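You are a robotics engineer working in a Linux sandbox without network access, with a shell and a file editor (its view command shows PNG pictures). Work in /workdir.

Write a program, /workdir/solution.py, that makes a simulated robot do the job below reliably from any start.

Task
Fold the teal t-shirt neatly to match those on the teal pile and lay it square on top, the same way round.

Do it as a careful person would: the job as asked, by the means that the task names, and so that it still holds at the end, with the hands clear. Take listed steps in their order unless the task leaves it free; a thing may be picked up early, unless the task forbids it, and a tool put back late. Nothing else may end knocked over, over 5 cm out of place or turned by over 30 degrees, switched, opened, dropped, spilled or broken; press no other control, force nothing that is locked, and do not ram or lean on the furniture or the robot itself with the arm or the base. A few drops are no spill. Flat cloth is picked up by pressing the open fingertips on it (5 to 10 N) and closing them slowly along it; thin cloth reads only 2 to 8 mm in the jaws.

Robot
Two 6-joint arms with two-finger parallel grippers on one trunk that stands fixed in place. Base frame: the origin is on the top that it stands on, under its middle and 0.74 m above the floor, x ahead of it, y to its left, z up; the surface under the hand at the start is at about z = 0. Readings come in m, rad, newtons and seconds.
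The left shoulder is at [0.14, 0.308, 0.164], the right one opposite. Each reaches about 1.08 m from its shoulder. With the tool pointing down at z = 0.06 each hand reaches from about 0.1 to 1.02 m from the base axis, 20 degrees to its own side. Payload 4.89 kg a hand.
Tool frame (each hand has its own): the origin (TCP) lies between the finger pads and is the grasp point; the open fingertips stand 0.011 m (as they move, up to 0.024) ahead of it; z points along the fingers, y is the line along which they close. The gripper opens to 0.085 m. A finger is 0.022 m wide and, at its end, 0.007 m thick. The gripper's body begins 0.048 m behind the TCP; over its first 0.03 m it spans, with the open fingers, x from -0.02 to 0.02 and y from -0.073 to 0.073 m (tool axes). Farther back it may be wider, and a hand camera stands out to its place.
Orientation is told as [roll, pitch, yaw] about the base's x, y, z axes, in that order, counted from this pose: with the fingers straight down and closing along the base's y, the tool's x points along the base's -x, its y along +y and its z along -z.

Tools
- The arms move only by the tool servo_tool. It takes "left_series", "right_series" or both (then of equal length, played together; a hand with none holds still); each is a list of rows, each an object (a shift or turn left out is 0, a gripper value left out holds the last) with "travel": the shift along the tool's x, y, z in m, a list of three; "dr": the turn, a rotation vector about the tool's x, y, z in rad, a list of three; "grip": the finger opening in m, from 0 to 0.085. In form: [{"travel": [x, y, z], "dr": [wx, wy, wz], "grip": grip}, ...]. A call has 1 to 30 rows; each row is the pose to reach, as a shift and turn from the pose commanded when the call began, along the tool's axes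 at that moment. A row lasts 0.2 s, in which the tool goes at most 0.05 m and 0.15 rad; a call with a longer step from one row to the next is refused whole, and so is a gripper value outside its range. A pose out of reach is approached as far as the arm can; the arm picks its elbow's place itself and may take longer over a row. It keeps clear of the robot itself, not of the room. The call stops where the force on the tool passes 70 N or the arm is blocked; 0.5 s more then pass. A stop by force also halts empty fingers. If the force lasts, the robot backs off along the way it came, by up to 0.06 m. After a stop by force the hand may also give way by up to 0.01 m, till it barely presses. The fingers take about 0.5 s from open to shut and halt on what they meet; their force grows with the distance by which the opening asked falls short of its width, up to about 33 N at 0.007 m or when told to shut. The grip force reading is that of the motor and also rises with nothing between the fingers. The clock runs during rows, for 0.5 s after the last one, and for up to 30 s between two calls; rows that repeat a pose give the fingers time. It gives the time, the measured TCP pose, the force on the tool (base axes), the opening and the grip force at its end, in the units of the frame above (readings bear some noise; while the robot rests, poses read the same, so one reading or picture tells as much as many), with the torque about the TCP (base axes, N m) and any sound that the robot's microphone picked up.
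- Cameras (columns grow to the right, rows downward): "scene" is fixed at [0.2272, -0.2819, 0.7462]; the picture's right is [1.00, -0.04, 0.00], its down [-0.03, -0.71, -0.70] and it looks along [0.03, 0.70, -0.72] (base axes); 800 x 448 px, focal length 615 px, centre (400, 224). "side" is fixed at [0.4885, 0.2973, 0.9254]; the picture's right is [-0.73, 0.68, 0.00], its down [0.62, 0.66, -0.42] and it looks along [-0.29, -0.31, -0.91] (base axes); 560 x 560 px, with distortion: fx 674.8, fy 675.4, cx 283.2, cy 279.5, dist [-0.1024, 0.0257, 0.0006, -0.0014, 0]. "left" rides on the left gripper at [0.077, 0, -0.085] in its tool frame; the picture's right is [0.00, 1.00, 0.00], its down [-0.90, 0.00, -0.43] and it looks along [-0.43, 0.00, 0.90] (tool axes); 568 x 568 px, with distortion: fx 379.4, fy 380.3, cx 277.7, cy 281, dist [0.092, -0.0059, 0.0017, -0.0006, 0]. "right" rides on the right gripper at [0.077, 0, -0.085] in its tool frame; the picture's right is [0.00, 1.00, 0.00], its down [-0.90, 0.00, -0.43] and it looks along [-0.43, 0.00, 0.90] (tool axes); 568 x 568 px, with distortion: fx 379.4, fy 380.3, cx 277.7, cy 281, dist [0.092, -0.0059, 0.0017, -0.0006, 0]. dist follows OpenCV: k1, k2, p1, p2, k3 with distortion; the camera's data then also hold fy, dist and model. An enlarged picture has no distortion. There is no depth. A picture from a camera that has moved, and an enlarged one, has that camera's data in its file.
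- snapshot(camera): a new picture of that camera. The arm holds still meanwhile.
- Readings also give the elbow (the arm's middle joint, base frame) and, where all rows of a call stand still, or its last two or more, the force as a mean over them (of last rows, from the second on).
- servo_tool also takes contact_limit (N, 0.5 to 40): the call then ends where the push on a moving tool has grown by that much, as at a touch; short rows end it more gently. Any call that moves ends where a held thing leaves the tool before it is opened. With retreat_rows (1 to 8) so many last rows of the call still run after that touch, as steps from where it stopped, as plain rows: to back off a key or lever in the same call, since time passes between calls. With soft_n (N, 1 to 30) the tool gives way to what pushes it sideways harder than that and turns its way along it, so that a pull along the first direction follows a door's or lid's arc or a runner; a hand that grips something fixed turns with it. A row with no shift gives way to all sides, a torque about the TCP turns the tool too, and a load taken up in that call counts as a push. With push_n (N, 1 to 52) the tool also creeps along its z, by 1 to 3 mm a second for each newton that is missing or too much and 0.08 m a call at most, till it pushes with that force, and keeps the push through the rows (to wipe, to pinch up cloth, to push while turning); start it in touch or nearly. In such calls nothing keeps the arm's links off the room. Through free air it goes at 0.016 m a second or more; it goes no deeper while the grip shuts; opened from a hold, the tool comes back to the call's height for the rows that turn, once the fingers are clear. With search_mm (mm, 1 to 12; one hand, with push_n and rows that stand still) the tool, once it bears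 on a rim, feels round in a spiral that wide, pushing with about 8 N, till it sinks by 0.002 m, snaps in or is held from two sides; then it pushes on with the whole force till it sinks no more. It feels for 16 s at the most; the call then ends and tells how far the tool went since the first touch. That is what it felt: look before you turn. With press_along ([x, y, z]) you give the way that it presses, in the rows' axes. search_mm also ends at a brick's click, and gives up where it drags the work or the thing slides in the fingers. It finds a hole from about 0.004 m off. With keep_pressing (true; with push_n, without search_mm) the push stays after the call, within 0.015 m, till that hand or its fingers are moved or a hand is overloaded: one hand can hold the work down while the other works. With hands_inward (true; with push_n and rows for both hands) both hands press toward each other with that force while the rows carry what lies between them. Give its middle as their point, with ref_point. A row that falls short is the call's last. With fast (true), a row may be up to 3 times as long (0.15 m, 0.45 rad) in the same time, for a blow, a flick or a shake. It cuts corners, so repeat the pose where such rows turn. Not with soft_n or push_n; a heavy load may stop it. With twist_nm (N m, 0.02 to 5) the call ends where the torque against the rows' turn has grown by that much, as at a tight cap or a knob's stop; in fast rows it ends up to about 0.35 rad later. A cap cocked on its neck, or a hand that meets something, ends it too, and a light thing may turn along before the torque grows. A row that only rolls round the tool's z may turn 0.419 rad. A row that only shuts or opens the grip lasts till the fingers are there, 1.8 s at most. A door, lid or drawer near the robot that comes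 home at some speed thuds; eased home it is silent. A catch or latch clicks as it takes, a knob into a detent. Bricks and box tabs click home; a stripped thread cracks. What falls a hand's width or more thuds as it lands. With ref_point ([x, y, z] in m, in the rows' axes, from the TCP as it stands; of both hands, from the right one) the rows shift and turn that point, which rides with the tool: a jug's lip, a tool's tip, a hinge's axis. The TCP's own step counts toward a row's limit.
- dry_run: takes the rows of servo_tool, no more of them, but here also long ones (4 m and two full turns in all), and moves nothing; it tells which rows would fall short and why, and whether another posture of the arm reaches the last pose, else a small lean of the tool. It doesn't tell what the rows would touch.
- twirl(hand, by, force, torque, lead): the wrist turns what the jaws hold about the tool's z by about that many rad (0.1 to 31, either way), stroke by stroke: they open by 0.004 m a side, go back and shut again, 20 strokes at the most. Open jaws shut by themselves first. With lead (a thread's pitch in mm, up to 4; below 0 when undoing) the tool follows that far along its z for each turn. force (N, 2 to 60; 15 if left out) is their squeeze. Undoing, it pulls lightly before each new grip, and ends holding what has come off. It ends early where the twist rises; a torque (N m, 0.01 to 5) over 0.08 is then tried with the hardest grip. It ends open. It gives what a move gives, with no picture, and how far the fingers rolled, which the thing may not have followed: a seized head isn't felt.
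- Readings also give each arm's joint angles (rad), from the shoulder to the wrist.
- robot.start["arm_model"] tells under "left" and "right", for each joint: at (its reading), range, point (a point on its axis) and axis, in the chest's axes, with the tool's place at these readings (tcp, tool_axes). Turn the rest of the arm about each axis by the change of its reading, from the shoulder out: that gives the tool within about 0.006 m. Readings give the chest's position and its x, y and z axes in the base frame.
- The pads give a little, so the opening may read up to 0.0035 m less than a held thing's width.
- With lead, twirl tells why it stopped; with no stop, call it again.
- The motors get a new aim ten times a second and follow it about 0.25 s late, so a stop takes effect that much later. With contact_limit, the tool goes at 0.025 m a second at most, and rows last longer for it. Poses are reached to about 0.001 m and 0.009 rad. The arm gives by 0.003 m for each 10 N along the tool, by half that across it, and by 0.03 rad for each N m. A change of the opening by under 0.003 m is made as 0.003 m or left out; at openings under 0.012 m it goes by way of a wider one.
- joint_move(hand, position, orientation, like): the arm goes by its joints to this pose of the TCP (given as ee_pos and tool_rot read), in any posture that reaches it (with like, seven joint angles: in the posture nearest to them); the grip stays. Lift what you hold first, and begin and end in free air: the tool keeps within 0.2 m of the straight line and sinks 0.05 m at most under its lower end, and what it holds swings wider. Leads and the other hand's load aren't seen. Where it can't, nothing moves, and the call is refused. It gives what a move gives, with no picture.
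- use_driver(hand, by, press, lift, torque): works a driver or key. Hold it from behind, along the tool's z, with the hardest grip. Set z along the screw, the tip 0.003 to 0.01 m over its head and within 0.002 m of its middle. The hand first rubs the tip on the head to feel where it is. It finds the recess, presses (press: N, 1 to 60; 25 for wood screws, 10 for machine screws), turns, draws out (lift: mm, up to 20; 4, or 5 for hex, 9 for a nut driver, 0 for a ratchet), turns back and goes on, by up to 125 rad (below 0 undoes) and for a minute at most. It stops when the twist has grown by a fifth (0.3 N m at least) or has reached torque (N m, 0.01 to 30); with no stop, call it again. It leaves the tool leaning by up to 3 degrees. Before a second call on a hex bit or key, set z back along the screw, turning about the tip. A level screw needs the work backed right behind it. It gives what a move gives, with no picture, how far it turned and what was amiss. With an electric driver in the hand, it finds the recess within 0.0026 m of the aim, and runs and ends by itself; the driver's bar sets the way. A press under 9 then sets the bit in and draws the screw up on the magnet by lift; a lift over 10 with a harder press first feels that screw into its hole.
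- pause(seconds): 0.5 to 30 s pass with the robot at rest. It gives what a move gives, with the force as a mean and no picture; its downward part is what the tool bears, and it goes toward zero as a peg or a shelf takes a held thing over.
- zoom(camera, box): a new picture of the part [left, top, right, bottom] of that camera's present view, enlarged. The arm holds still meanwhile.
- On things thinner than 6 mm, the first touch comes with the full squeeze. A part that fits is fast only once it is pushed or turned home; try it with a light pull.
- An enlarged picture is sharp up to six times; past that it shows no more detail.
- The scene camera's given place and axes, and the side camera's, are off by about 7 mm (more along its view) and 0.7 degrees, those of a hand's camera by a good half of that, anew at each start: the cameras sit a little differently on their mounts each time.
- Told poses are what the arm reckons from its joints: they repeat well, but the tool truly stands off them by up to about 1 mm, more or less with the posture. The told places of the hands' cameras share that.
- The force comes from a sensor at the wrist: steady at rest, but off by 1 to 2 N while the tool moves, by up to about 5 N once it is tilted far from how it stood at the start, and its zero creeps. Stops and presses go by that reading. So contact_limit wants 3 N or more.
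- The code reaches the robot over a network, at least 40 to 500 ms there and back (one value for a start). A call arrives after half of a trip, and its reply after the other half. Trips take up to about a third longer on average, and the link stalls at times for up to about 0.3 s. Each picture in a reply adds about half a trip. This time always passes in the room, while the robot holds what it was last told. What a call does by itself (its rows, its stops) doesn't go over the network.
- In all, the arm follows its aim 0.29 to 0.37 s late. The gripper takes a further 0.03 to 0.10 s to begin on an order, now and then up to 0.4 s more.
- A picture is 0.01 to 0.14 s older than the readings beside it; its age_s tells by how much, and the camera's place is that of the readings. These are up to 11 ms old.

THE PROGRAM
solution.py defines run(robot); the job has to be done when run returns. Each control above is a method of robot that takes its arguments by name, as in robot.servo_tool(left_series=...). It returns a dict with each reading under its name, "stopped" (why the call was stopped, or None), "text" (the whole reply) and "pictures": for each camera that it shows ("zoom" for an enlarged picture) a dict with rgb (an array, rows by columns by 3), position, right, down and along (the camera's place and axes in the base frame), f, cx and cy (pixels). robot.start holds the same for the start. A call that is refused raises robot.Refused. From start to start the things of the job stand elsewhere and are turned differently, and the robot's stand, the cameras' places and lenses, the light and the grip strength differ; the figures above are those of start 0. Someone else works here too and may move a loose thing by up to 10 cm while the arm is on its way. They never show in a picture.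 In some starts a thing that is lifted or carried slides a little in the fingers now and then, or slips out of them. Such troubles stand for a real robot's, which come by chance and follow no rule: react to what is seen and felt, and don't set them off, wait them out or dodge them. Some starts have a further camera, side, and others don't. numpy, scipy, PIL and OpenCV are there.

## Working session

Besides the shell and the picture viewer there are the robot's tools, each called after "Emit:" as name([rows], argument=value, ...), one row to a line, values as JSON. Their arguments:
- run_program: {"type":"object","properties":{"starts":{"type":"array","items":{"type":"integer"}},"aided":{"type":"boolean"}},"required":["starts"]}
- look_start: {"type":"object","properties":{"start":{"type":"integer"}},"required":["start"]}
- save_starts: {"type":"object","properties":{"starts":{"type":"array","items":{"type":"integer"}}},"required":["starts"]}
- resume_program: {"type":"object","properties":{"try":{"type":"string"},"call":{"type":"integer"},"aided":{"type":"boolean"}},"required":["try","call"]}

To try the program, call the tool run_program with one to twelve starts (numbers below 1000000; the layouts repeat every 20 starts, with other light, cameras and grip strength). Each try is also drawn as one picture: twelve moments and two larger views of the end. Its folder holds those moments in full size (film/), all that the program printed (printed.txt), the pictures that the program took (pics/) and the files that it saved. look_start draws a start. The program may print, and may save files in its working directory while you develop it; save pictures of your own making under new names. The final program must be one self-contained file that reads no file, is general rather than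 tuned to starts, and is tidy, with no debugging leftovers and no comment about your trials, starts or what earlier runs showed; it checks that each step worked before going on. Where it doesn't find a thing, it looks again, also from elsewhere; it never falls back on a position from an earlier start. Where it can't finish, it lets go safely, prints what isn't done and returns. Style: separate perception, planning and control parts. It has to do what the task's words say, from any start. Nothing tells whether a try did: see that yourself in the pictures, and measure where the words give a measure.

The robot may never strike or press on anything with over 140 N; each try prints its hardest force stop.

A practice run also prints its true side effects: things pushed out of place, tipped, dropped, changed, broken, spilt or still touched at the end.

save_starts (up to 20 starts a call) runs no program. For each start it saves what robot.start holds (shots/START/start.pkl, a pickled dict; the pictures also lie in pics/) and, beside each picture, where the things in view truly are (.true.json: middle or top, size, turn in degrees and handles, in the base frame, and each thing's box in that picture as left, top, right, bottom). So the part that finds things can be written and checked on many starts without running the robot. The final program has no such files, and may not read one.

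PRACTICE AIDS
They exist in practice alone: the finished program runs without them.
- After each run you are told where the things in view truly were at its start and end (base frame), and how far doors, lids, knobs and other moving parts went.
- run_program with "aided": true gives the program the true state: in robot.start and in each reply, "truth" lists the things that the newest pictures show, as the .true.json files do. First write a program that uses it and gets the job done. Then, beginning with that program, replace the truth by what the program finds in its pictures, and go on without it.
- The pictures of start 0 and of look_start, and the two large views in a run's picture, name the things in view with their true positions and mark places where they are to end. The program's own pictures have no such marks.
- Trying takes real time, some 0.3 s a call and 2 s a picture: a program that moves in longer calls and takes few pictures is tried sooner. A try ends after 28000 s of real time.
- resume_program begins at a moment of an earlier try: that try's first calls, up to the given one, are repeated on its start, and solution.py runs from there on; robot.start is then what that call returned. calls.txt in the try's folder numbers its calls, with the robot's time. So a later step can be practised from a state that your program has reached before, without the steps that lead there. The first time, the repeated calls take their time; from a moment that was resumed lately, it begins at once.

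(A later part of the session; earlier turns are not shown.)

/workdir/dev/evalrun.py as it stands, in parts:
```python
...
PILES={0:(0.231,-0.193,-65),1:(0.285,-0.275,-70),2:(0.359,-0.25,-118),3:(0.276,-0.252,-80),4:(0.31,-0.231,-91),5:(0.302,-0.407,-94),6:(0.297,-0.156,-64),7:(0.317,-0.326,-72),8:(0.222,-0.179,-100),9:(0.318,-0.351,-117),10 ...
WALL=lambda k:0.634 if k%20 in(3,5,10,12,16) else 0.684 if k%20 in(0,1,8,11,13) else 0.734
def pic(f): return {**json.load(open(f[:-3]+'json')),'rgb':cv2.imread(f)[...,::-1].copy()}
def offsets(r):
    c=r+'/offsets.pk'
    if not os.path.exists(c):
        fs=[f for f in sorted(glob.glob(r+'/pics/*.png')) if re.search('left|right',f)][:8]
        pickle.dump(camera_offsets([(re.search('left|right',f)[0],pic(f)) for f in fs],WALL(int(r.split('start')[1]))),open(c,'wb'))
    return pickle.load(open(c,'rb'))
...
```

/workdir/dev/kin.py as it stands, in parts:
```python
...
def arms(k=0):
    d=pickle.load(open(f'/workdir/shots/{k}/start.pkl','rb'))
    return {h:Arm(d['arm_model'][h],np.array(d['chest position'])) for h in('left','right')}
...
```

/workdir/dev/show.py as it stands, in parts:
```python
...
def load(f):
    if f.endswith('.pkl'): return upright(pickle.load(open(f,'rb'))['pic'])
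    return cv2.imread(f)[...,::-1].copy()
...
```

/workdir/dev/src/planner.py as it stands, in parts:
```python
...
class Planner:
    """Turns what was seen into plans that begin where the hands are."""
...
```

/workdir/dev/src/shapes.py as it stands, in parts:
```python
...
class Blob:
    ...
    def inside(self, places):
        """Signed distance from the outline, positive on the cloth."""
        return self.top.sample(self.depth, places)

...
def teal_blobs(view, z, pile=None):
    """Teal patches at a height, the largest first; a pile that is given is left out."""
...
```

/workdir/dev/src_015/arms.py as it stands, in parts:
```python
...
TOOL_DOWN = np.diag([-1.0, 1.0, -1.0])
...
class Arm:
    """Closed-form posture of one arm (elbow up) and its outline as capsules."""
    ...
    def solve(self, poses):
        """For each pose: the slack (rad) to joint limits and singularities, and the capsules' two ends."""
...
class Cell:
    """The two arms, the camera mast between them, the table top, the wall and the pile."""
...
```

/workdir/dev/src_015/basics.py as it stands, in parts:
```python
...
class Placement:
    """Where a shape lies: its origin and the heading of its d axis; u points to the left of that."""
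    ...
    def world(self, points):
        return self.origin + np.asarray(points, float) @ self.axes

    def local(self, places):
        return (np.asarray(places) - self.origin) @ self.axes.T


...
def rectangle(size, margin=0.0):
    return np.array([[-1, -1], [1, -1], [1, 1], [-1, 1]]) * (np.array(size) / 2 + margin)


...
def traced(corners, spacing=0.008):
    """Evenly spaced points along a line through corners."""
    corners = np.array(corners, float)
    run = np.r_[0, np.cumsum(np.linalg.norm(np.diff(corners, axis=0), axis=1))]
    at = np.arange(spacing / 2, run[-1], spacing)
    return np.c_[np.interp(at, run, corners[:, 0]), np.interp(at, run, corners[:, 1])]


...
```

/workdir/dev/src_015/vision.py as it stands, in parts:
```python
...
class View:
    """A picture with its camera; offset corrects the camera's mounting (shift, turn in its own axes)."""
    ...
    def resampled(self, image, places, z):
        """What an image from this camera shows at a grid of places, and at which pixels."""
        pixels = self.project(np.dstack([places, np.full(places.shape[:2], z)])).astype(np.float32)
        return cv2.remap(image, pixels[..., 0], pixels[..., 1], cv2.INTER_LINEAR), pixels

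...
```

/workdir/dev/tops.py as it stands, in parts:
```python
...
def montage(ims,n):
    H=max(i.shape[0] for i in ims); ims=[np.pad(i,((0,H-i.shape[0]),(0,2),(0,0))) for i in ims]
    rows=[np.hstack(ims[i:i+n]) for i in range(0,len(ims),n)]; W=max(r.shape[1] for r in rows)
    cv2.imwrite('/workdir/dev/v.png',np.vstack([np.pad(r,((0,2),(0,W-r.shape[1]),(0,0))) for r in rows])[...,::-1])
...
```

```bash
cd /workdir; cat dev/src/arms.py; tail -40 runs/018_start915/log.txt | cut -c1-220
```

```text
from shapes import *
# ======================================================================================================
# Planning: room for the arms
# ======================================================================================================

TOOL_DOWN = np.diag([-1.0, 1.0, -1.0])
Piece = namedtuple("Piece", "poses options watch thickness", defaults=({}, (), 0.0008))


def tool_axes(angles):
    """Rotation matrices of the tool for [roll, pitch, yaw] rows."""
    return Rotation.from_euler("xyz", angles).as_matrix() @ TOOL_DOWN


def tips_to_tcp(tips):
    """TCP poses for poses that give the fingertips' place and lowest height."""
    ahead = np.sqrt(0.057 ** 2 - np.maximum(tips[:, GRIP:] / 2 - 0.006, 0) ** 2) - 0.033
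    poses = tips.copy()
    poses[:, :3] -= ahead * tool_axes(tips[:, ROLL:GRIP])[:, :, 2]
    poses[:, Z] += 0.009 * np.abs(np.sin(tips[:, PITCH]))
    return poses


def tcp_to_tips(pose):
    return 2 * pose - tips_to_tcp(pose[None])[0]


def segment_gaps(a0, a1, b0, b1):
    """Shortest distances between segments; the arguments broadcast."""
    u, v, w = a1 - a0, b1 - b0, a0 - b0
    uu, vv, uv = (u * u).sum(-1) + 1e-12, (v * v).sum(-1) + 1e-12, (u * v).sum(-1)
    uw, vw = (u * w).sum(-1), (v * w).sum(-1)
    s = np.clip((uv * vw - vv * uw) / np.maximum(uu * vv - uv * uv, 1e-12), 0, 1)
    t = np.clip((uv * s + vw) / vv, 0, 1)
    s = np.clip((uv * t - uw) / uu, 0, 1)
    return np.linalg.norm(w + s[..., None] * u - t[..., None] * v, axis=-1)


class Arm:
    """Closed-form posture of one arm (elbow up) and its outline as capsules."""

    # pedestal, shoulder, upper arm, elbow, forearm, wrist 1, 2 and 3, knuckles, fingers, camera
    RADII = np.array([0.075, 0.06, 0.055, 0.06, 0.045, 0.045, 0.045, 0.045, 0.025, 0.015, 0.025])

    def __init__(self, model, chest):
        points = np.array(model["point"])[[0, 1, 3, 4, 5, 6]] + chest
        across = np.array(model["axis"][1])
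        self.base = points[0]
        self.side = 1.0 if self.base[Y] < 0 else -1.0
        self.limits = np.array(model["range"])[[0, 1, 3, 4, 5, 6]]
        flat = points - np.outer(points @ across, across)
        self.upper, self.fore = np.linalg.norm(np.diff(flat[1:4], axis=0), axis=1)
        self.wrist = abs((points[5] - points[4]) @ model["axis"][5])
        self.offset = abs((points[5] - points[0]) @ across)
        self.tool = abs((model["tcp"] + chest - points[4]) @ model["axis"][6])

    def solve(self, poses):
        """For each pose: the slack (rad) to joint limits and singularities, and the capsules' two ends."""
        tcp, (tx, ty, tz) = poses[:, :3], tool_axes(poses[:, ROLL:GRIP]).transpose(2, 0, 1)
        up = np.array([0.0, 0.0, 1.0])
        hub = tcp - self.tool * tz
        ahead, aside, _ = (hub - self.base).T
        radius = np.hypot(ahead, aside)
        swing = np.arctan2(aside, ahead) - self.side * np.arcsin(np.minimum(self.offset / radius, 1))
        out = np.c_[np.cos(swing), np.sin(swing), 0 * swing]
        inward = self.side * np.cross(up, out)
        link = unit(self.side * np.cross(tz, inward))
        knee = hub - self.wrist * link
        r, h = ((knee - self.base) * out).sum(1), knee[:, Z] - self.base[Z]
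        bend = (r * r + h * h - self.upper ** 2 - self.fore ** 2) / (2 * self.upper * self.fore)
        q3 = np.arccos(np.clip(bend, -1, 1))
        q2 = np.arctan2(r, h) - np.arctan2(self.fore * np.sin(q3), self.upper + self.fore * np.cos(q3))
        q4 = q2 + q3 + np.pi / 2 - np.arctan2((link * out).sum(1), link[:, Z])
        q4 = wrap(q4 - self.limits[3].mean()) + self.limits[3].mean()
        q5 = np.arccos(np.clip((tz * inward).sum(1), -1, 1))
        q6 = self.side * np.arctan2((link * ty).sum(1), -(link * tx).sum(1))
        joints = np.c_[self.side * swing, q2, q3, q4, q5, q6]
        slack = np.min([np.minimum(joints - self.limits[:, 0], self.limits[:, 1] - joints).min(1),
                        self.limits[5, 1] + 0.5 - np.abs(swing - poses[:, YAW]),
                        4 * (0.98 - bend), np.sin(q5) - 0.25, 5 * (radius - self.offset - 0.04)], axis=0)

        hinge = np.broadcast_to(self.base, hub.shape)
        elbow = hinge + self.upper * (np.sin(q2)[:, None] * out + np.cos(q2)[:, None] * up)
        shift = self.offset * inward
        jaw, knuckle = (poses[:, GRIP:] / 2 + 0.003) * ty, (0.038 + 0.13 * poses[:, GRIP:]) * ty
        capsules = [(hinge - 0.16 * up, hinge), (hinge, hinge + 1.1 * shift), (hinge + shift, elbow + shift),
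                    (elbow + 1.1 * shift, elbow), (elbow, knee - shift), (knee - 1.1 * shift, knee),
                    (knee - 0.015 * link, hub), (hub - 0.015 * tz, tcp - 0.11 * tz),
                    (tcp - 0.075 * tz - knuckle, tcp - 0.075 * tz + knuckle), (tcp - jaw, tcp + jaw),
                    (tcp - 0.13 * tz - 0.05 * tx, tcp - 0.095 * tz + 0.08 * tx)]
        return slack, np.array(capsules).transpose(1, 2, 0, 3)


class Route:
    """Fingertip rows for both hands. Pitch is only a wish: Cell.plan settles it.
    steadiness tells how much it matters that a hand keeps its pitch while it holds cloth."""

    FIELDS = {"z": Z, "roll": ROLL, "pitch": PITCH, "yaw": YAW, "grip": GRIP}

    def __init__(self, cell, poses):
        self.cell, self.breaks, self.surcharge, self.steadiness = cell, {}, 0.0, 1.0
        self.rows = {h: [tcp_to_tips(poses[h])] for h in HANDS}
        self.firm = {h: [1.0] for h in HANDS}
        self.load = {h: [0.0] for h in HANDS}

    def at(self, hand):
        return self.rows[hand][-1]

    def to(self, goals, rows=1, step=0.048, turn=0.3, curved=False):
        """Adds a leg. goals maps hands to dicts with any of at, FIELDS, firm (how much
        the pitch matters from there on) and load (how far cloth hangs under the fingers)."""
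        ends = {}
        for hand in HANDS:
            end, goal = self.at(hand).copy(), goals.get(hand, {})
            place = goal.get("at", ())
            end[:len(place)] = place
            for name, index in self.FIELDS.items():
                end[index] = goal.get(name, end[index])
            change = end - self.at(hand)
            rows = max(rows, np.linalg.norm(change[:3]) / step, np.linalg.norm(change[ROLL:GRIP]) / turn)
            ends[hand] = end
        rows = int(np.ceil(rows))
        for hand in HANDS:
            start, goal, pivot = self.at(hand), goals.get(hand, {}), self.cell.arms[hand].base[:2]
            leg = np.linspace(start, ends[hand], rows + 1)[1:]
            if curved:
                radii = np.linspace(*(np.linalg.norm(p[:2] - pivot) for p in (start, ends[hand])), rows + 1)[1:]
                leg[:, :2] = pivot + radii[:, None] * unit(leg[:, :2] - pivot)
            self.rows[hand] += list(leg)
            firm = goal.get("firm", self.firm[hand][-1])
            self.firm[hand] += [min(firm, 1.0) if curved and goal else firm] * (rows - 1) + [firm]
            self.load[hand] += [goal.get("load", self.load[hand][-1])] * rows
        return self

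    def wait(self, rows=1):
        return self.to({}, rows)

    def cut(self, **details):
        """Ends a piece. Details: the options of servo_tool for it, the hands that are to watch the
        cloth under them after it, and the least thickness that shut fingers must then hold."""
        self.breaks[len(self.rows[LEFT]) - 1] = details
        return self


class Plan:
    """Rows of TCP poses in pieces, with their cost and the least room (m) that they leave."""

    def __init__(self, poses, breaks, cost, margin):
        self.poses, self.cost, self.margin = poses, cost, margin
        cuts = sorted({0, *breaks, len(poses[LEFT]) - 1})
        self.pieces = [Piece({h: poses[h][a + 1:b + 1] for h in HANDS}, **breaks.get(b, {}))
                       for a, b in zip(cuts, cuts[1:])]


class Cell:
    """The two arms, the camera mast between them, the table top, the wall and the pile."""

    MAST = np.array([[[0.0, 0.0, 0.0], [0.03, 0.0, 0.1]], [[0.01, 0.0, 0.12], [-0.25, 0.0, 1.0]]])
    MAST_RADII = np.array([0.05, 0.025])
    CEILING = 1.1
    PITCHES = np.arange(-12, 13) * 0.1
    COMFORT = 0.025
    # What the outer capsules of one arm keep clear of each capsule of the other
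    KEEP_OUT = np.tile([0.025, 0.045, 0.028, 0.025, 0.012, 0.01, 0.01, 0.01, 0.008, 0.008, 0.01], (7, 1))
    KEEP_OUT[:4, 2], KEEP_OUT[-1, -1] = 0.016, 0.025

    def __init__(self, start, wall):
        chest = np.array(start["chest position"])
        self.arms = {h: Arm(start["arm_model"][h], chest) for h in HANDS}
        self.wall, self.pile = wall, None

    def room(self, hand, poses, load=0.0):
        """Room that one arm has to its limits, itself and the things round it; and its capsules."""
        (slack, ends), radii = self.arms[hand].solve(poses), Arm.RADII
        room = [0.15 * slack, (self.wall - ends[..., X].max(0) - radii).min(1),
                (self.CEILING - ends[..., Z].max(0) - radii).min(1),
                (ends[..., Z].min(0) - radii)[:, [5, 6, 7, 8, 10]].min(1)]
        gaps = segment_gaps(*ends[:, :, 2:, None], self.MAST[:, 0], self.MAST[:, 1])
        room.append((gaps - radii[2:, None] - self.MAST_RADII).min((1, 2)))
        gaps = segment_gaps(*ends[:, :, 6:, None], *ends[:, :, None, :3])
        room.append((gaps - radii[6:, None] - radii[:3]).min((1, 2)) - 0.04)
        room.append((segment_gaps(*ends[:, :, 8:], *ends[:, :, 4:5]) - radii[8:] - radii[4]).min(1))
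        bottom = poses[:, :3] - np.minimum(load, poses[:, Z])[:, None] * (0, 0, 1)
        room.append((segment_gaps(poses[:, None, :3], bottom[:, None], *ends[:, :, :3]) - radii[:3]).min(1))
        if self.pile:
            room.append((self._from_pile(np.linspace(*ends[:, :, 5:], 3)) - radii[5:]).min((0, 2)))
        return np.min(room, axis=0), ends

    def _from_pile(self, points):
        """Signed distances from the pile."""
        beside = np.abs(self.pile.local(points[..., :2])) - FOLDED / 2 - 0.008
        beyond = np.concatenate([beside, points[..., Z:] - PILE_HEIGHT], -1)
        return np.linalg.norm(np.maximum(beyond, 0), axis=-1) + np.minimum(beyond.max(-1), 0)

    def between(self, first, second):
        """Room between two arms, given by their capsules."""
        gaps = [segment_gaps(*outer[..., 4:, None, :], *whole[..., None, :, :])
                for outer, whole in ((first, second), (second, first))]
        return (np.minimum(*gaps) - Arm.RADII[4:, None] - Arm.RADII - self.KEEP_OUT).min((-1, -2))

    def plan(self, route):
        """Picks each row's pitch so that both arms have room."""
        tips = {h: np.array(route.rows[h]) for h in HANDS}
        rows, count = np.arange(len(tips[LEFT])), len(self.PITCHES)
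        alone, capsules, runs, costs, rooms = {}, {}, {}, {}, {}
        for hand in HANDS:
            grid = np.repeat(tips[hand][:, None], count, 1)
            grid[..., PITCH] = self.PITCHES
            room, ends = self.room(hand, tips_to_tcp(grid.reshape(-1, 7)), np.repeat(route.load[hand], count))
            alone[hand], capsules[hand] = room.reshape(-1, count), ends.reshape(2, len(rows), count, -1, 3)
        for hand, other in (HANDS, HANDS[::-1]) * 2:
            room, own = alone[hand], tips[hand]
            if other in runs:
                room = np.minimum(room, self.between(capsules[hand], capsules[other][:, rows, runs[other], None]))
            cost = (np.array(route.firm[hand])[:, None] * (self.PITCHES - own[:, PITCH:YAW]) ** 2
                    + 1.5 * (np.maximum(self.COMFORT - room, 0) / 0.01) ** 2 + 3000 * np.maximum(-room, 0))
            steadiness = np.maximum(np.where(own[:, GRIP] == 0, route.steadiness, 1), 10 * (own[:, Z] < 0.008))
            runs[hand], costs[hand] = self._smoothest(cost, own[0, PITCH], steadiness)
            rooms[hand] = room[rows, runs[hand]]
        for hand in HANDS:
            tips[hand][1:, PITCH] = self.PITCHES[runs[hand][1:]]
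        margin = min(room[1:].min() - min(room[0], 0) for room in rooms.values())
        cost = sum(costs.values()) + 0.3 * len(rows) + route.surcharge
        return Plan({h: tips_to_tcp(tips[h]) for h in HANDS}, route.breaks, cost, margin)

    def _smoothest(self, cost, start, steadiness):
        """Cheapest run of pitches through a rows-by-pitches cost table."""
        change = np.abs(self.PITCHES[:, None] - self.PITCHES)
        moving = np.where(change < 0.25, 0.5 * change + 20 * change ** 2, 1e6)
        total, back = 300 * (self.PITCHES - start) ** 2, []
        for row, weight in zip(cost[1:], steadiness[1:]):
            options = total + weight * moving
            back.append(options.argmin(1))
            total = options.min(1) + row
        run = [total.argmin()]
        for pointers in back[::-1]:
            run.append(pointers[run[-1]])
        return np.array(run[::-1]), total.min()

    def yaws(self, grasps, flips):
        """For each hand, one of the two yaws that make its grasp, wound so as to suit the wrist there."""
        yaws = {}
        for (hand, grasp), flip in zip(grasps.items(), flips):
            arm = self.arms[hand]
            natural = heading(grasp.anchor - arm.base[:2]) - 0.3 * arm.side
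            yaws[hand] = natural + wrap(grasp.angle + (flip - 0.5) * np.pi - natural)
        return yaws
[87 snaps] 3s oblique {centre: [0.184,-0.2,0.055],top_z: 0.084,own_corners: [[0.256,-0.096,0.06],[0.288,-0.194,0.051],[0.164,-0.159,0.056],[0.229,-0.227,0.046]],lies_open: 0.27,neck: [0.288,-0.144,0.05]}
  plan peek cost 2 margin 0.110 () cpu 24.6
[88 servo] 3s n3 sim 1.5 t=151.6 l [0.496,0.47,0.56] [0.0,-0.1,0.0] F[-0.1,-0.1,0.1] o0.0847 r [0.302,-0.183,0.347] [-0.0,0.3,0.3] F[-1.6,-1.0,0.2] o0.0851
[89 snaps] 2s oblique {centre: [0.184,-0.2,0.055],top_z: 0.084,own_corners: [[0.256,-0.096,0.06],[0.288,-0.194,0.051],[0.164,-0.159,0.056],[0.229,-0.227,0.046]],lies_open: 0.27,neck: [0.288,-0.144,0.05]}
[90 dry_r] 2s right hand would fall short: row 9, 10 (row 9: the arm would meet the robot's body; short by 0.01 m and 0.07 rad; another posture of the arm reaches the last pose)
[91 dry_r] 1s every row is in reach
  plan pat cost 35 margin 0.014 ('left',1.5707963267948966,0,1) cpu 25.4
[92 servo] 73s n23 sim 6.2 t=157.8 l [0.146,-0.283,0.072] [0.0,-0.4,-2.8] F[0.4,1.1,4.4] o0.05 r [0.347,-0.369,0.612] [-0.0,-1.0,-1.0] F[1.1,1.0,-1.0] o0.0851
[93 servo] 47s n3 sim 1.3 t=159.1 l [0.147,-0.282,0.149] [0.0,-0.5,-2.8] F[-0.1,1.2,0.8] o0.05 r [0.347,-0.369,0.613] [-0.0,-1.1,-1.0] F[1.0,0.6,-0.3] o0.0851
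[94 dry_r] 6s every row is in reach
  plan pat cost 13 margin 0.018 ('right',1.5707963267948966,1,1) cpu 25.6
[95 servo] 39s n17 sim 4.3 t=163.4 l [0.487,0.47,0.571] [0.0,-0.5,0.0] F[0.1,-1.0,0.2] o0.05 r [0.082,-0.149,0.088] [0.0,0.1,0.4] F[-0.9,-0.1,-0.1] o0.0503
[96 servo] 29s n3 sim 1.4 t=164.8 l [0.487,0.469,0.571] [0.0,-0.5,0.0] F[0.1,-1.0,0.3] o0.05 r [0.085,-0.152,0.166] [0.0,0.1,0.4] F[0.5,-0.4,-0.1] o0.0503
  plan peek cost 2 margin 0.089 () cpu 25.8
[97 servo] 3s n4 sim 1.6 t=166.4 l [0.492,0.47,0.562] [0.0,-0.5,0.0] F[-0.2,-0.5,0.7] o0.0847 r [0.235,-0.12,0.365] [0.0,0.2,0.4] F[-1.5,-0.4,-0.3] o0.0851
[98 snaps] 2s oblique {centre: [0.184,-0.2,0.054],top_z: 0.083,own_corners: [[0.256,-0.096,0.06],[0.288,-0.194,0.051],[0.164,-0.159,0.056],[0.229,-0.227,0.046]],lies_open: 0.27,neck: [0.288,-0.144,0.051]}
  plan peek cost 1 margin 0.098 () cpu 25.9
[99 servo] 3s n2 sim 1.3 t=167.7 l [0.492,0.47,0.562] [0.0,-0.5,0.0] F[-0.3,-0.5,0.4] o0.0847 r [0.235,-0.219,0.361] [0.1,0.2,0.4] F[-0.8,-0.1,0.3] o0.0851
[100 snaps] 2s oblique {centre: [0.184,-0.2,0.054],top_z: 0.083,own_corners: [[0.256,-0.096,0.06],[0.288,-0.194,0.051],[0.164,-0.159,0.056],[0.229,-0.227,0.046]],lies_open: 0.27,neck: [0.288,-0.144,0.051]}
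  plan peek cost 1 margin 0.107 () cpu 26.0
[101 servo] 2s n2 sim 1.4 t=169.1 l [0.492,0.47,0.562] [0.0,-0.5,0.0] F[0.1,-0.8,0.8] o0.0847 r [0.296,-0.173,0.356] [0.0,0.3,0.4] F[-1.3,-1.1,-0.7] o0.0851
[102 snaps] 2s oblique {centre: [0.184,-0.2,0.054],top_z: 0.083,own_corners: [[0.256,-0.096,0.06],[0.288,-0.194,0.051],[0.164,-0.159,0.056],[0.229,-0.227,0.046]],lies_open: 0.27,neck: [0.288,-0.144,0.051]}
[103 dry_r] 2s every row is in reach
  plan pat cost 46 margin 0.008 ('left',1.5707963267948966,0,1) cpu 26.8
[104 servo] 70s n17 sim 5.0 t=174.1 l [0.136,-0.286,0.071] [0.0,-0.6,-2.8] F[2.7,1.9,4.5] o0.0503 r [0.347,-0.37,0.613] [-0.0,-1.0,-1.0] F[0.8,1.1,-0.6] o0.0851
[105 servo] 54s n3 sim 1.3 t=175.4 l [0.139,-0.285,0.146] [0.0,-0.9,-2.8] F[0.4,1.4,1.8] o0.0503 r [0.347,-0.369,0.612] [-0.0,-1.1,-1.0] F[0.5,0.7,-1.0] o0.0851
[106 dry_r] 5s every row is in reach
  plan pat cost 15 margin 0.017 ('right',1.5707963267948966,1,1) cpu 27.0
[107 servo] 86s n17 sim 4.3 t=179.7 l [0.485,0.47,0.571] [0.0,-0.6,0.0] F[0.3,-1.2,0.5] o0.0503 r [0.07,-0.153,0.088] [0.0,0.2,0.4] F[-0.6,0.2,-0.7] o0.05
[108 servo] 26s n3 sim 1.4 t=181.1 l [0.485,0.47,0.571] [0.0,-0.6,0.0] F[0.3,-1.2,0.6] o0.0503 r [0.073,-0.156,0.167] [0.0,0.2,0.4] F[-1.5,-0.8,-0.4] o0.05
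  plan peek cost 2 margin 0.093 () cpu 27.2
[109 servo] 27s n4 sim 1.6 t=182.7 l [0.491,0.47,0.563] [0.0,-0.6,0.0] F[-0.3,-0.7,0.9] o0.0851 r [0.234,-0.12,0.365] [0.0,0.2,0.4] F[-1.3,-0.7,-0.8] o0.0847
[110 snaps] 2s oblique {centre: [0.181,-0.203,0.054],top_z: 0.079,own_corners: [[0.257,-0.098,0.059],[0.288,-0.195,0.052],[0.164,-0.161,0.056],[0.228,-0.228,0.046]],lies_open: 0.27,neck: [0.288,-0.155,0.054]}
  plan peek cost 1 margin 0.096 () cpu 27.4
[111 servo] 17s n2 sim 1.3 t=184.0 l [0.491,0.47,0.563] [0.0,-0.6,0.0] F[-0.2,-1.2,0.4] o0.0851 r [0.235,-0.219,0.362] [0.0,0.2,0.4] F[-0.6,-0.4,0.1] o0.0847
[112 snaps] 2s oblique {centre: [0.181,-0.203,0.054],top_z: 0.079,own_corners: [[0.257,-0.098,0.059],[0.288,-0.195,0.052],[0.164,-0.161,0.056],[0.228,-0.228,0.046]],lies_open: 0.27,neck: [0.288,-0.155,0.054]}
  plan peek cost 1 margin 0.096 () cpu 27.5
[113 servo] 17s n2 sim 1.4 t=185.4 l [0.491,0.47,0.563] [0.0,-0.6,0.0] F[0.2,-0.8,0.4] o0.0851 r [0.296,-0.173,0.357] [0.0,0.3,0.4] F[-1.4,-1.4,-0.5] o0.0847
[114 snaps] 2s oblique {centre: [0.181,-0.203,0.054],top_z: 0.079,own_corners: [[0.257,-0.098,0.059],[0.288,-0.195,0.052],[0.164,-0.161,0.056],[0.228,-0.228,0.046]],lies_open: 0.27,neck: [0.288,-0.155,0.054]}
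END stage 4 t 185.4 setbacks 0
```

View /workdir/runs/018_start915/film.png

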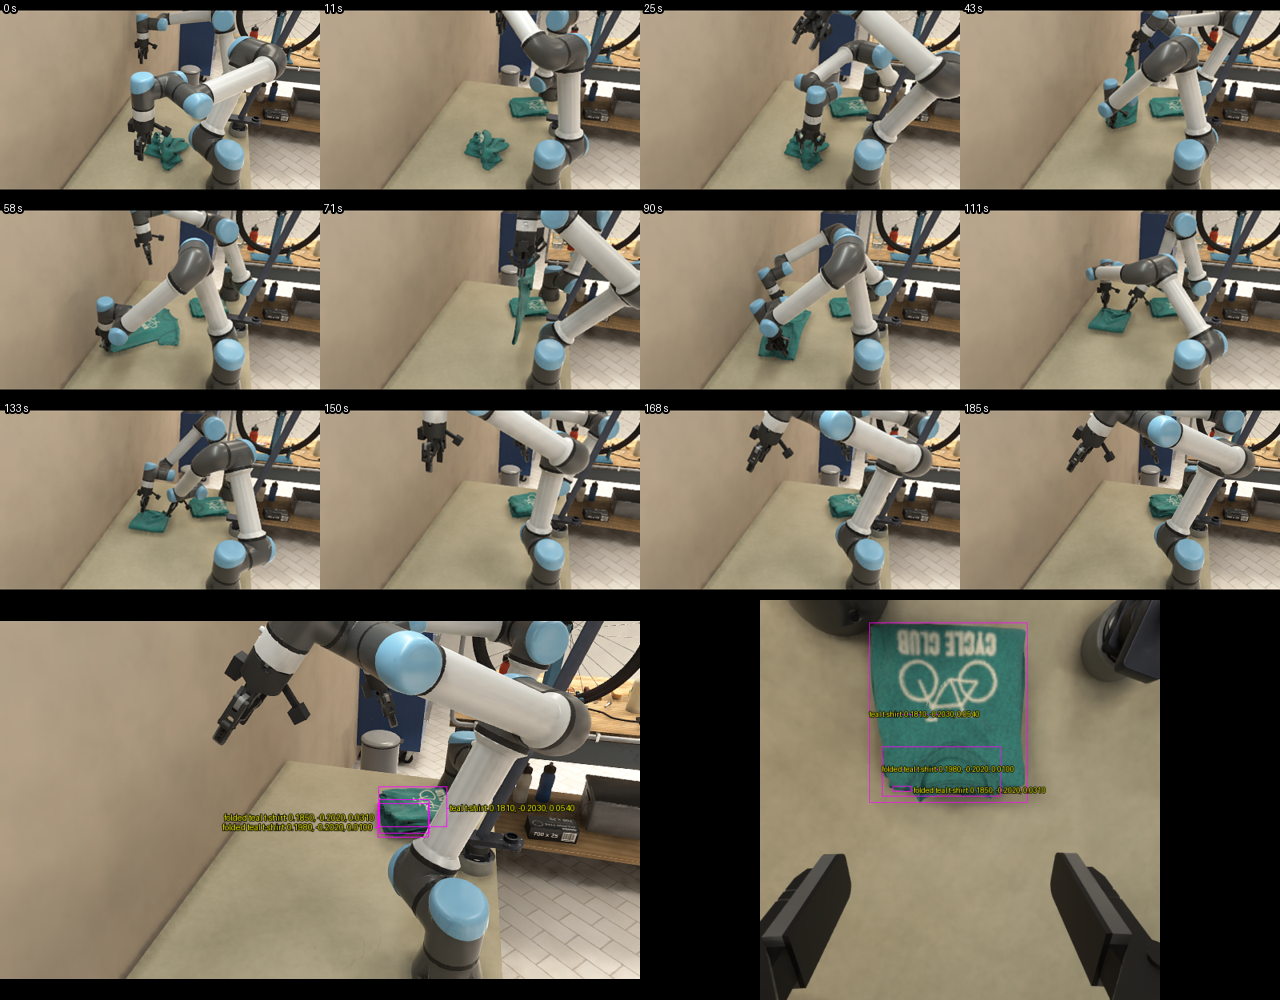

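```bash
cd /workdir; cat > dev/finalgap.py <<'E'
import sys; sys.path[:0]=['/workdir/dev','/workdir/dev/src']
from evalrun import *
from arms import *
out=[]
for r in sorted(glob.glob('runs/01[0-9]_*')):
    k=int(r.split('start')[1]); x,y,a=PILES[k%20]; P=Placement((x,y),np.radians(a-90))
    st=pickle.load(open(f'shots/{k%20}/start.pkl','rb')); cell=Cell(st,WALL(k))
    fs=sorted(glob.glob(r+'/pics/*right.json'))
    if not fs: continue
    j=json.load(open(fs[-1])); from planner import Planner
    A=np.array([j['right'],j['down'],j['along']]).T@Planner.CAMERA_AXES.T; tcp=np.array(j['position'])-A@[0.077,0,-0.085]
    pose=np.r_[tcp,Rotation.from_matrix(A@TOOL_DOWN).as_euler('xyz'),OPEN]
    ends=cell.arms[RIGHT].solve(pose[None])[1][:,0]; pts=np.linspace(*ends,20)
    b=np.maximum(np.abs(P.local(pts[...,:2]))-[.1075,.122],0); z=np.maximum(pts[...,2]-0.08,0)
    g=(np.sqrt((b**2).sum(-1)+z**2)-Arm.RADII).min(0)
    last=''
    if os.path.exists(r+'/log.txt'): last=[l for l in open(r+'/log.txt') if 'servo]' in l][-1].split()[2]
    out.append((g[1:].min(),r,np.round(g[:3],3),np.round(pose[:6],2),last))
for o in sorted(out,key=lambda o:o[0])[:22]: print(*o[1:])
E
python dev/finalgap.py; grep -l touched runs/*/printed.txt runs/*/calls.txt 2>/dev/null | head
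```

```text
runs/013_start210 [0.086 0.065 0.07 ] [ 0.39 -0.02  0.05  0.31 -0.79  0.84] 46s
runs/013_start208 [0.083 0.029 0.037] [ 0.28 -0.27  0.08 -0.45 -0.1  -1.77] 28s
runs/014_start305 [0.044 0.024 0.029] [ 0.27 -0.68  0.13  0.01  0.5  -1.67] 10s
runs/014_start300 [0.056 0.024 0.029] [ 0.34 -0.44  0.13 -0.    0.5  -1.15] 5s
runs/014_start303 [0.047 0.024 0.029] [ 0.32 -0.52  0.13 -0.    0.49 -1.43] 7s
runs/014_start316 [0.069 0.024 0.031] [ 0.4  -0.52  0.13  0.    0.5  -1.13] 4s
runs/014_start312 [0.073 0.025 0.032] [ 0.27 -0.68  0.13 -0.    0.5  -1.82] 2s
runs/014_start304 [0.076 0.026 0.032] [ 0.31 -0.51  0.13 -0.01  0.5  -1.57] 3s
runs/014_start315 [0.014 0.026 0.031] [ 0.28 -0.46  0.13 -0.    0.5  -1.21] 26s
runs/012_start103 [0.047 0.026 0.034] [ 0.35 -0.45  0.46 -0.    0.    0.  ] 138s
runs/010_start15 [0.014 0.028 0.034] [ 0.28 -0.28  0.56  0.    0.2   0.  ] 2s
runs/011_start35 [0.014 0.029 0.035] [ 0.13 -0.31  0.25 -0.4  -0.   -1.22] 18s
runs/010_start8 [0.083 0.029 0.036] [ 0.38 -0.27  0.56 -0.    0.2  -0.  ] 2s
runs/011_start28 [0.083 0.03  0.037] [ 0.52 -0.24  0.13  0.    0.31 -0.2 ] 2s
runs/014_start308 [0.083 0.03  0.037] [ 0.49 -0.23  0.13 -0.01  0.5  -0.2 ] 2s
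runs/012_start100 [0.056 0.096 0.156] [ 0.27  0.07  0.03 -0.08  0.    1.56] 40s
runs/010_start10 [0.086 0.038 0.045] [ 0.38 -0.27  0.56  0.    0.19 -0.  ] 2s
runs/014_start311 [0.059 0.039 0.046] [ 0.24 -0.51  0.21 -0.    0.19 -1.76] 2s
runs/017_start311 [0.059 0.054 0.059] [ 0.39 -0.34  0.14 -0.01  0.   -1.76] 46s
runs/010_start17 [0.131 0.047 0.061] [ 0.38 -0.27  0.56  0.    0.2  -0.  ] 2s
runs/018_start915 [0.014 0.052 0.057] [ 0.3  -0.17  0.36  0.05  0.31  0.36] 17s
runs/016_start615 [0.014 0.052 0.057] [ 0.3  -0.18  0.35 -0.01  0.3   0.35] 2s
```

```bash
cd /workdir; cat > dev/tmp.py <<'E'
import sys; sys.path[:0]=['/workdir/dev','/workdir/dev/src']
from evalrun import *
ims=[]
for r in ['runs/018_start915']:
  k=15; x,y,a=PILES[k%20]; P=Placement((x,y),np.radians(a-90))
  for f in sorted(glob.glob(r+'/*oblique.pkl')):
    d=pickle.load(open(f,'rb')); v=View(d['pic'],d['offset']); c=0.0005
    u,dd=np.meshgrid(np.arange(0.02,.22,c),np.arange(0.02,.22,c))
    im=v.resampled(v.rgb,P.world(np.stack([u,dd],-1)),0.055)[0].copy(); I=lambda p:(int((p[0]-.02)/c),int((p[1]-.02)/c))
    im=np.uint8(255*(im/255)**0.6)
    cv2.rectangle(im,I((-.1075,-.122)),I((.1075,.122)),(255,255,0),1); cv2.circle(im,I(P.local((0.06,-0.42))),int(0.075/c),(255,0,0),1); ims.append(im)
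montage(ims,3)
E
python dev/tmp.py
```

```text
(no output)
```

View /workdir/dev/v.png

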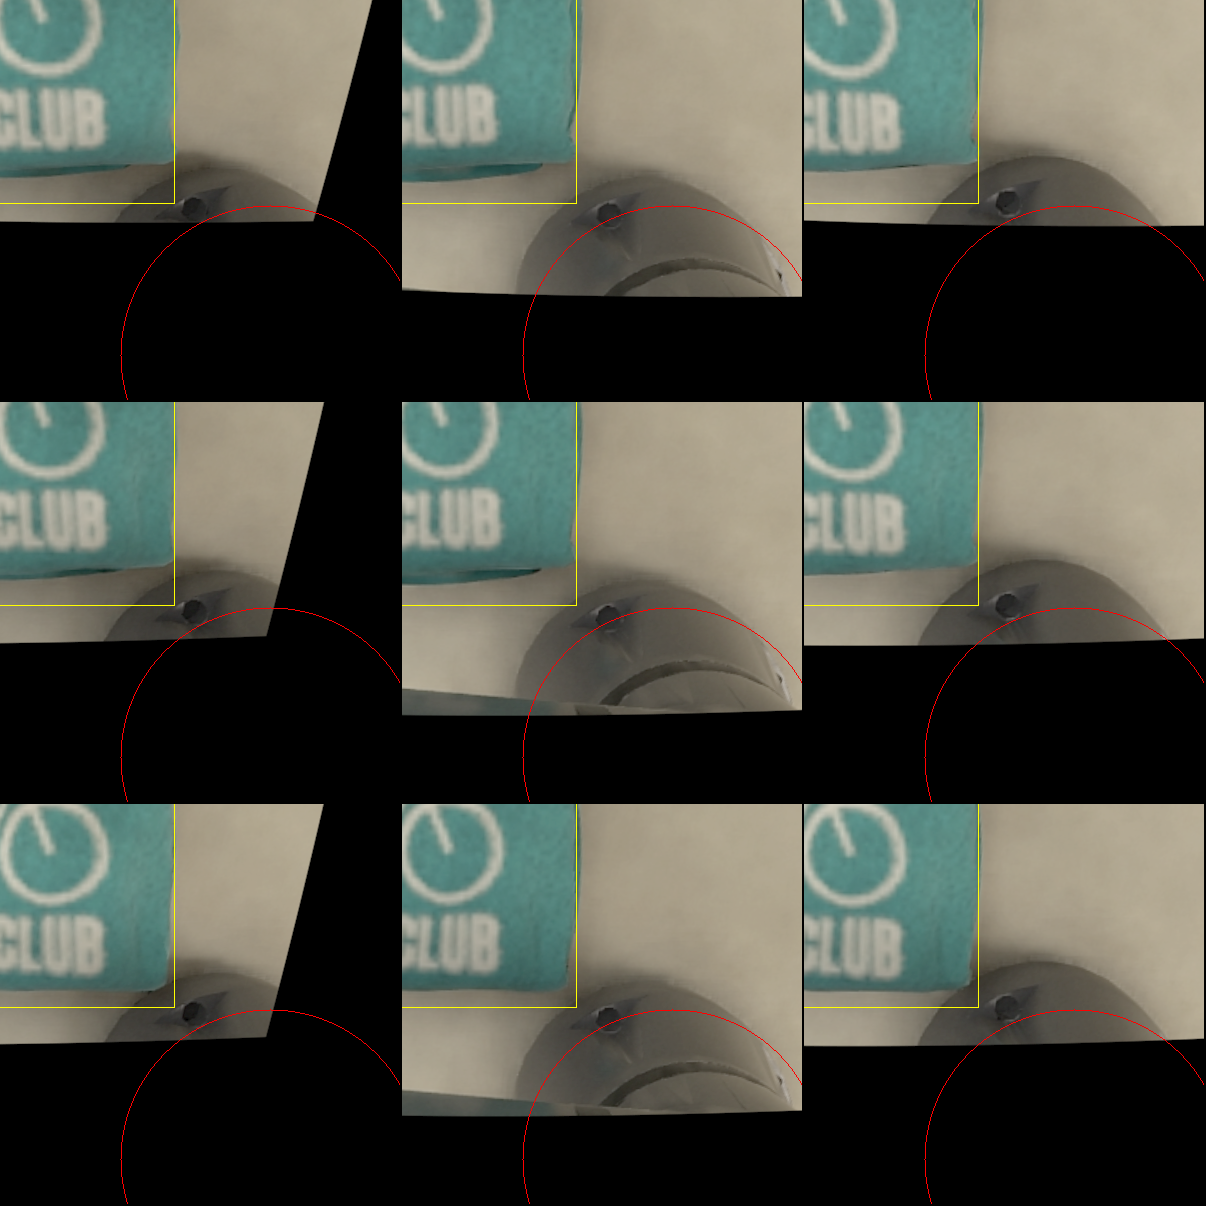

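```bash
cd /workdir; cat > dev/tmp.py <<'E'
import sys; sys.path[:0]=['/workdir/dev','/workdir/dev/src']
from evalrun import *
for k in range(20):
    x,y,a=PILES[k]; P=Placement((x,y),np.radians(a-90)); q=P.world(traced(np.vstack([rectangle((.215,.244))]*2),0.002))-(0.06,-0.42)
    print(k,'r %.3f cheb %.3f'%(np.linalg.norm(q,axis=1).min(),abs(q).max(1).min()),'mast %.3f'%np.linalg.norm(q+(0.06,-0.42),axis=1).min())
for r in sorted(glob.glob('runs/01[0-9]_*')):
    k=int(r.split('start')[1])
    if k%20 not in(15,5,3,0): continue
    x,y,a=PILES[k%20]; P=Placement((x,y),np.radians(a-90))
    pk=sorted(glob.glob(r+'/*.pkl'))
    T=None
    if pk:
        for f in pk[::-1]:
            d=pickle.load(open(f,'rb')); T=[s for s in d.get('truth') or [] if s['name']=='teal t-shirt' and 'corners' in s]
            if T or 'piled' in f: break
    if T:
        q=np.array(T[0]['corners']); q[:,:2]-=(0.06,-0.42); i=np.linalg.norm(q[:,:2],axis=1).argmin(); print(r,f.split('/')[-1],q[i].round(3),'r %.3f'%np.linalg.norm(q[i,:2]),T[0]['top_z'])
    else:
        try:
            v=View(pic(sorted(glob.glob(r+'/pics/*right.png'))[-1]),offsets(r)[RIGHT]); B=[b for b in teal_blobs(v,0.058) if b.inside([P.origin])>0]
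            q=B[0].contour-(0.06,-0.42); i=np.linalg.norm(q,axis=1).argmin(); print(r,'seen',q[i].round(3),'r %.3f'%np.linalg.norm(q[i]))
        except Exception as e: print(r,'-')
E
python dev/tmp.py
```

```text
0 r 0.132 cheb 0.097 mast 0.165
1 r 0.139 cheb 0.109 mast 0.254
2 r 0.193 cheb 0.141 mast 0.312
3 r 0.122 cheb 0.104 mast 0.217
4 r 0.151 cheb 0.126 mast 0.226
5 r 0.119 cheb 0.113 mast 0.347
6 r 0.208 cheb 0.155 mast 0.180
7 r 0.151 cheb 0.120 mast 0.311
8 r 0.158 cheb 0.137 mast 0.131
9 r 0.104 cheb 0.100 mast 0.327
10 r 0.161 cheb 0.154 mast 0.099
11 r 0.134 cheb 0.095 mast 0.220
12 r 0.148 cheb 0.137 mast 0.372
13 r 0.155 cheb 0.117 mast 0.226
14 r 0.119 cheb 0.094 mast 0.265
15 r 0.089 cheb 0.073 mast 0.149
16 r 0.144 cheb 0.108 mast 0.264
17 r 0.206 cheb 0.165 mast 0.130
18 r 0.211 cheb 0.204 mast 0.451
19 r 0.164 cheb 0.130 mast 0.154
runs/010_start15 022_shirt0.pkl [0.335 0.536 0.03 ] r 0.632 0.08
runs/010_start5 012_shirt0.pkl [0.194 0.348 0.03 ] r 0.398 0.08
runs/011_start23 020_fail.pkl [0.139 0.582 0.03 ] r 0.598 0.08
runs/011_start25 081_oblique.pkl [ 0.16  -0.082  0.051] r 0.180 0.083
runs/011_start35 082_fail.pkl [0.061 0.078 0.221] r 0.099 0.258
runs/012_start100 137_fail.pkl [0.204 0.467 0.003] r 0.510 0.049
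runs/012_start103 111_fail.pkl [0.323 0.337 0.012] r 0.467 0.066
runs/012_start105 140_fail.pkl [0.164 0.385 0.002] r 0.418 0.054
runs/012_start115 129_fail.pkl [0.133 0.371 0.467] r 0.394 0.59
runs/013_start200 065_fail.pkl [0.212 0.419 0.01 ] r 0.470 0.051
runs/013_start203 023_fail.pkl [0.278 0.225 0.153] r 0.358 0.386
runs/013_start205 099_fail.pkl [0.319 0.343 0.036] r 0.468 0.069
runs/013_start215 109_piled.pkl [0.086 0.075 0.05 ] r 0.114 0.085
runs/014_start300 079_oblique.pkl [0.116 0.082 0.053] r 0.142 0.084
runs/014_start303 077_oblique.pkl [0.139 0.051 0.051] r 0.148 0.086
runs/014_start305 077_oblique.pkl [ 0.133 -0.103  0.062] r 0.168 0.086
runs/014_start315 085_oblique.pkl [0.067 0.08  0.055] r 0.104 0.091
runs/015_start415 seen [0.08  0.078] r 0.112
runs/016_start500 084_oblique.pkl [0.121 0.092 0.06 ] r 0.152 0.089
runs/016_start503 079_oblique.pkl [0.13  0.046 0.045] r 0.138 0.093
runs/016_start605 079_oblique.pkl [ 0.139 -0.091  0.059] r 0.166 0.088
runs/016_start615 087_oblique.pkl [0.08  0.082 0.046] r 0.115 0.091
runs/018_start1005 107_oblique.pkl [ 0.126 -0.081  0.044] r 0.150 0.079
runs/018_start800 108_oblique.pkl [0.111 0.08  0.044] r 0.137 0.076
runs/018_start915 114_oblique.pkl [0.061 0.081 0.041] r 0.101 0.079
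```

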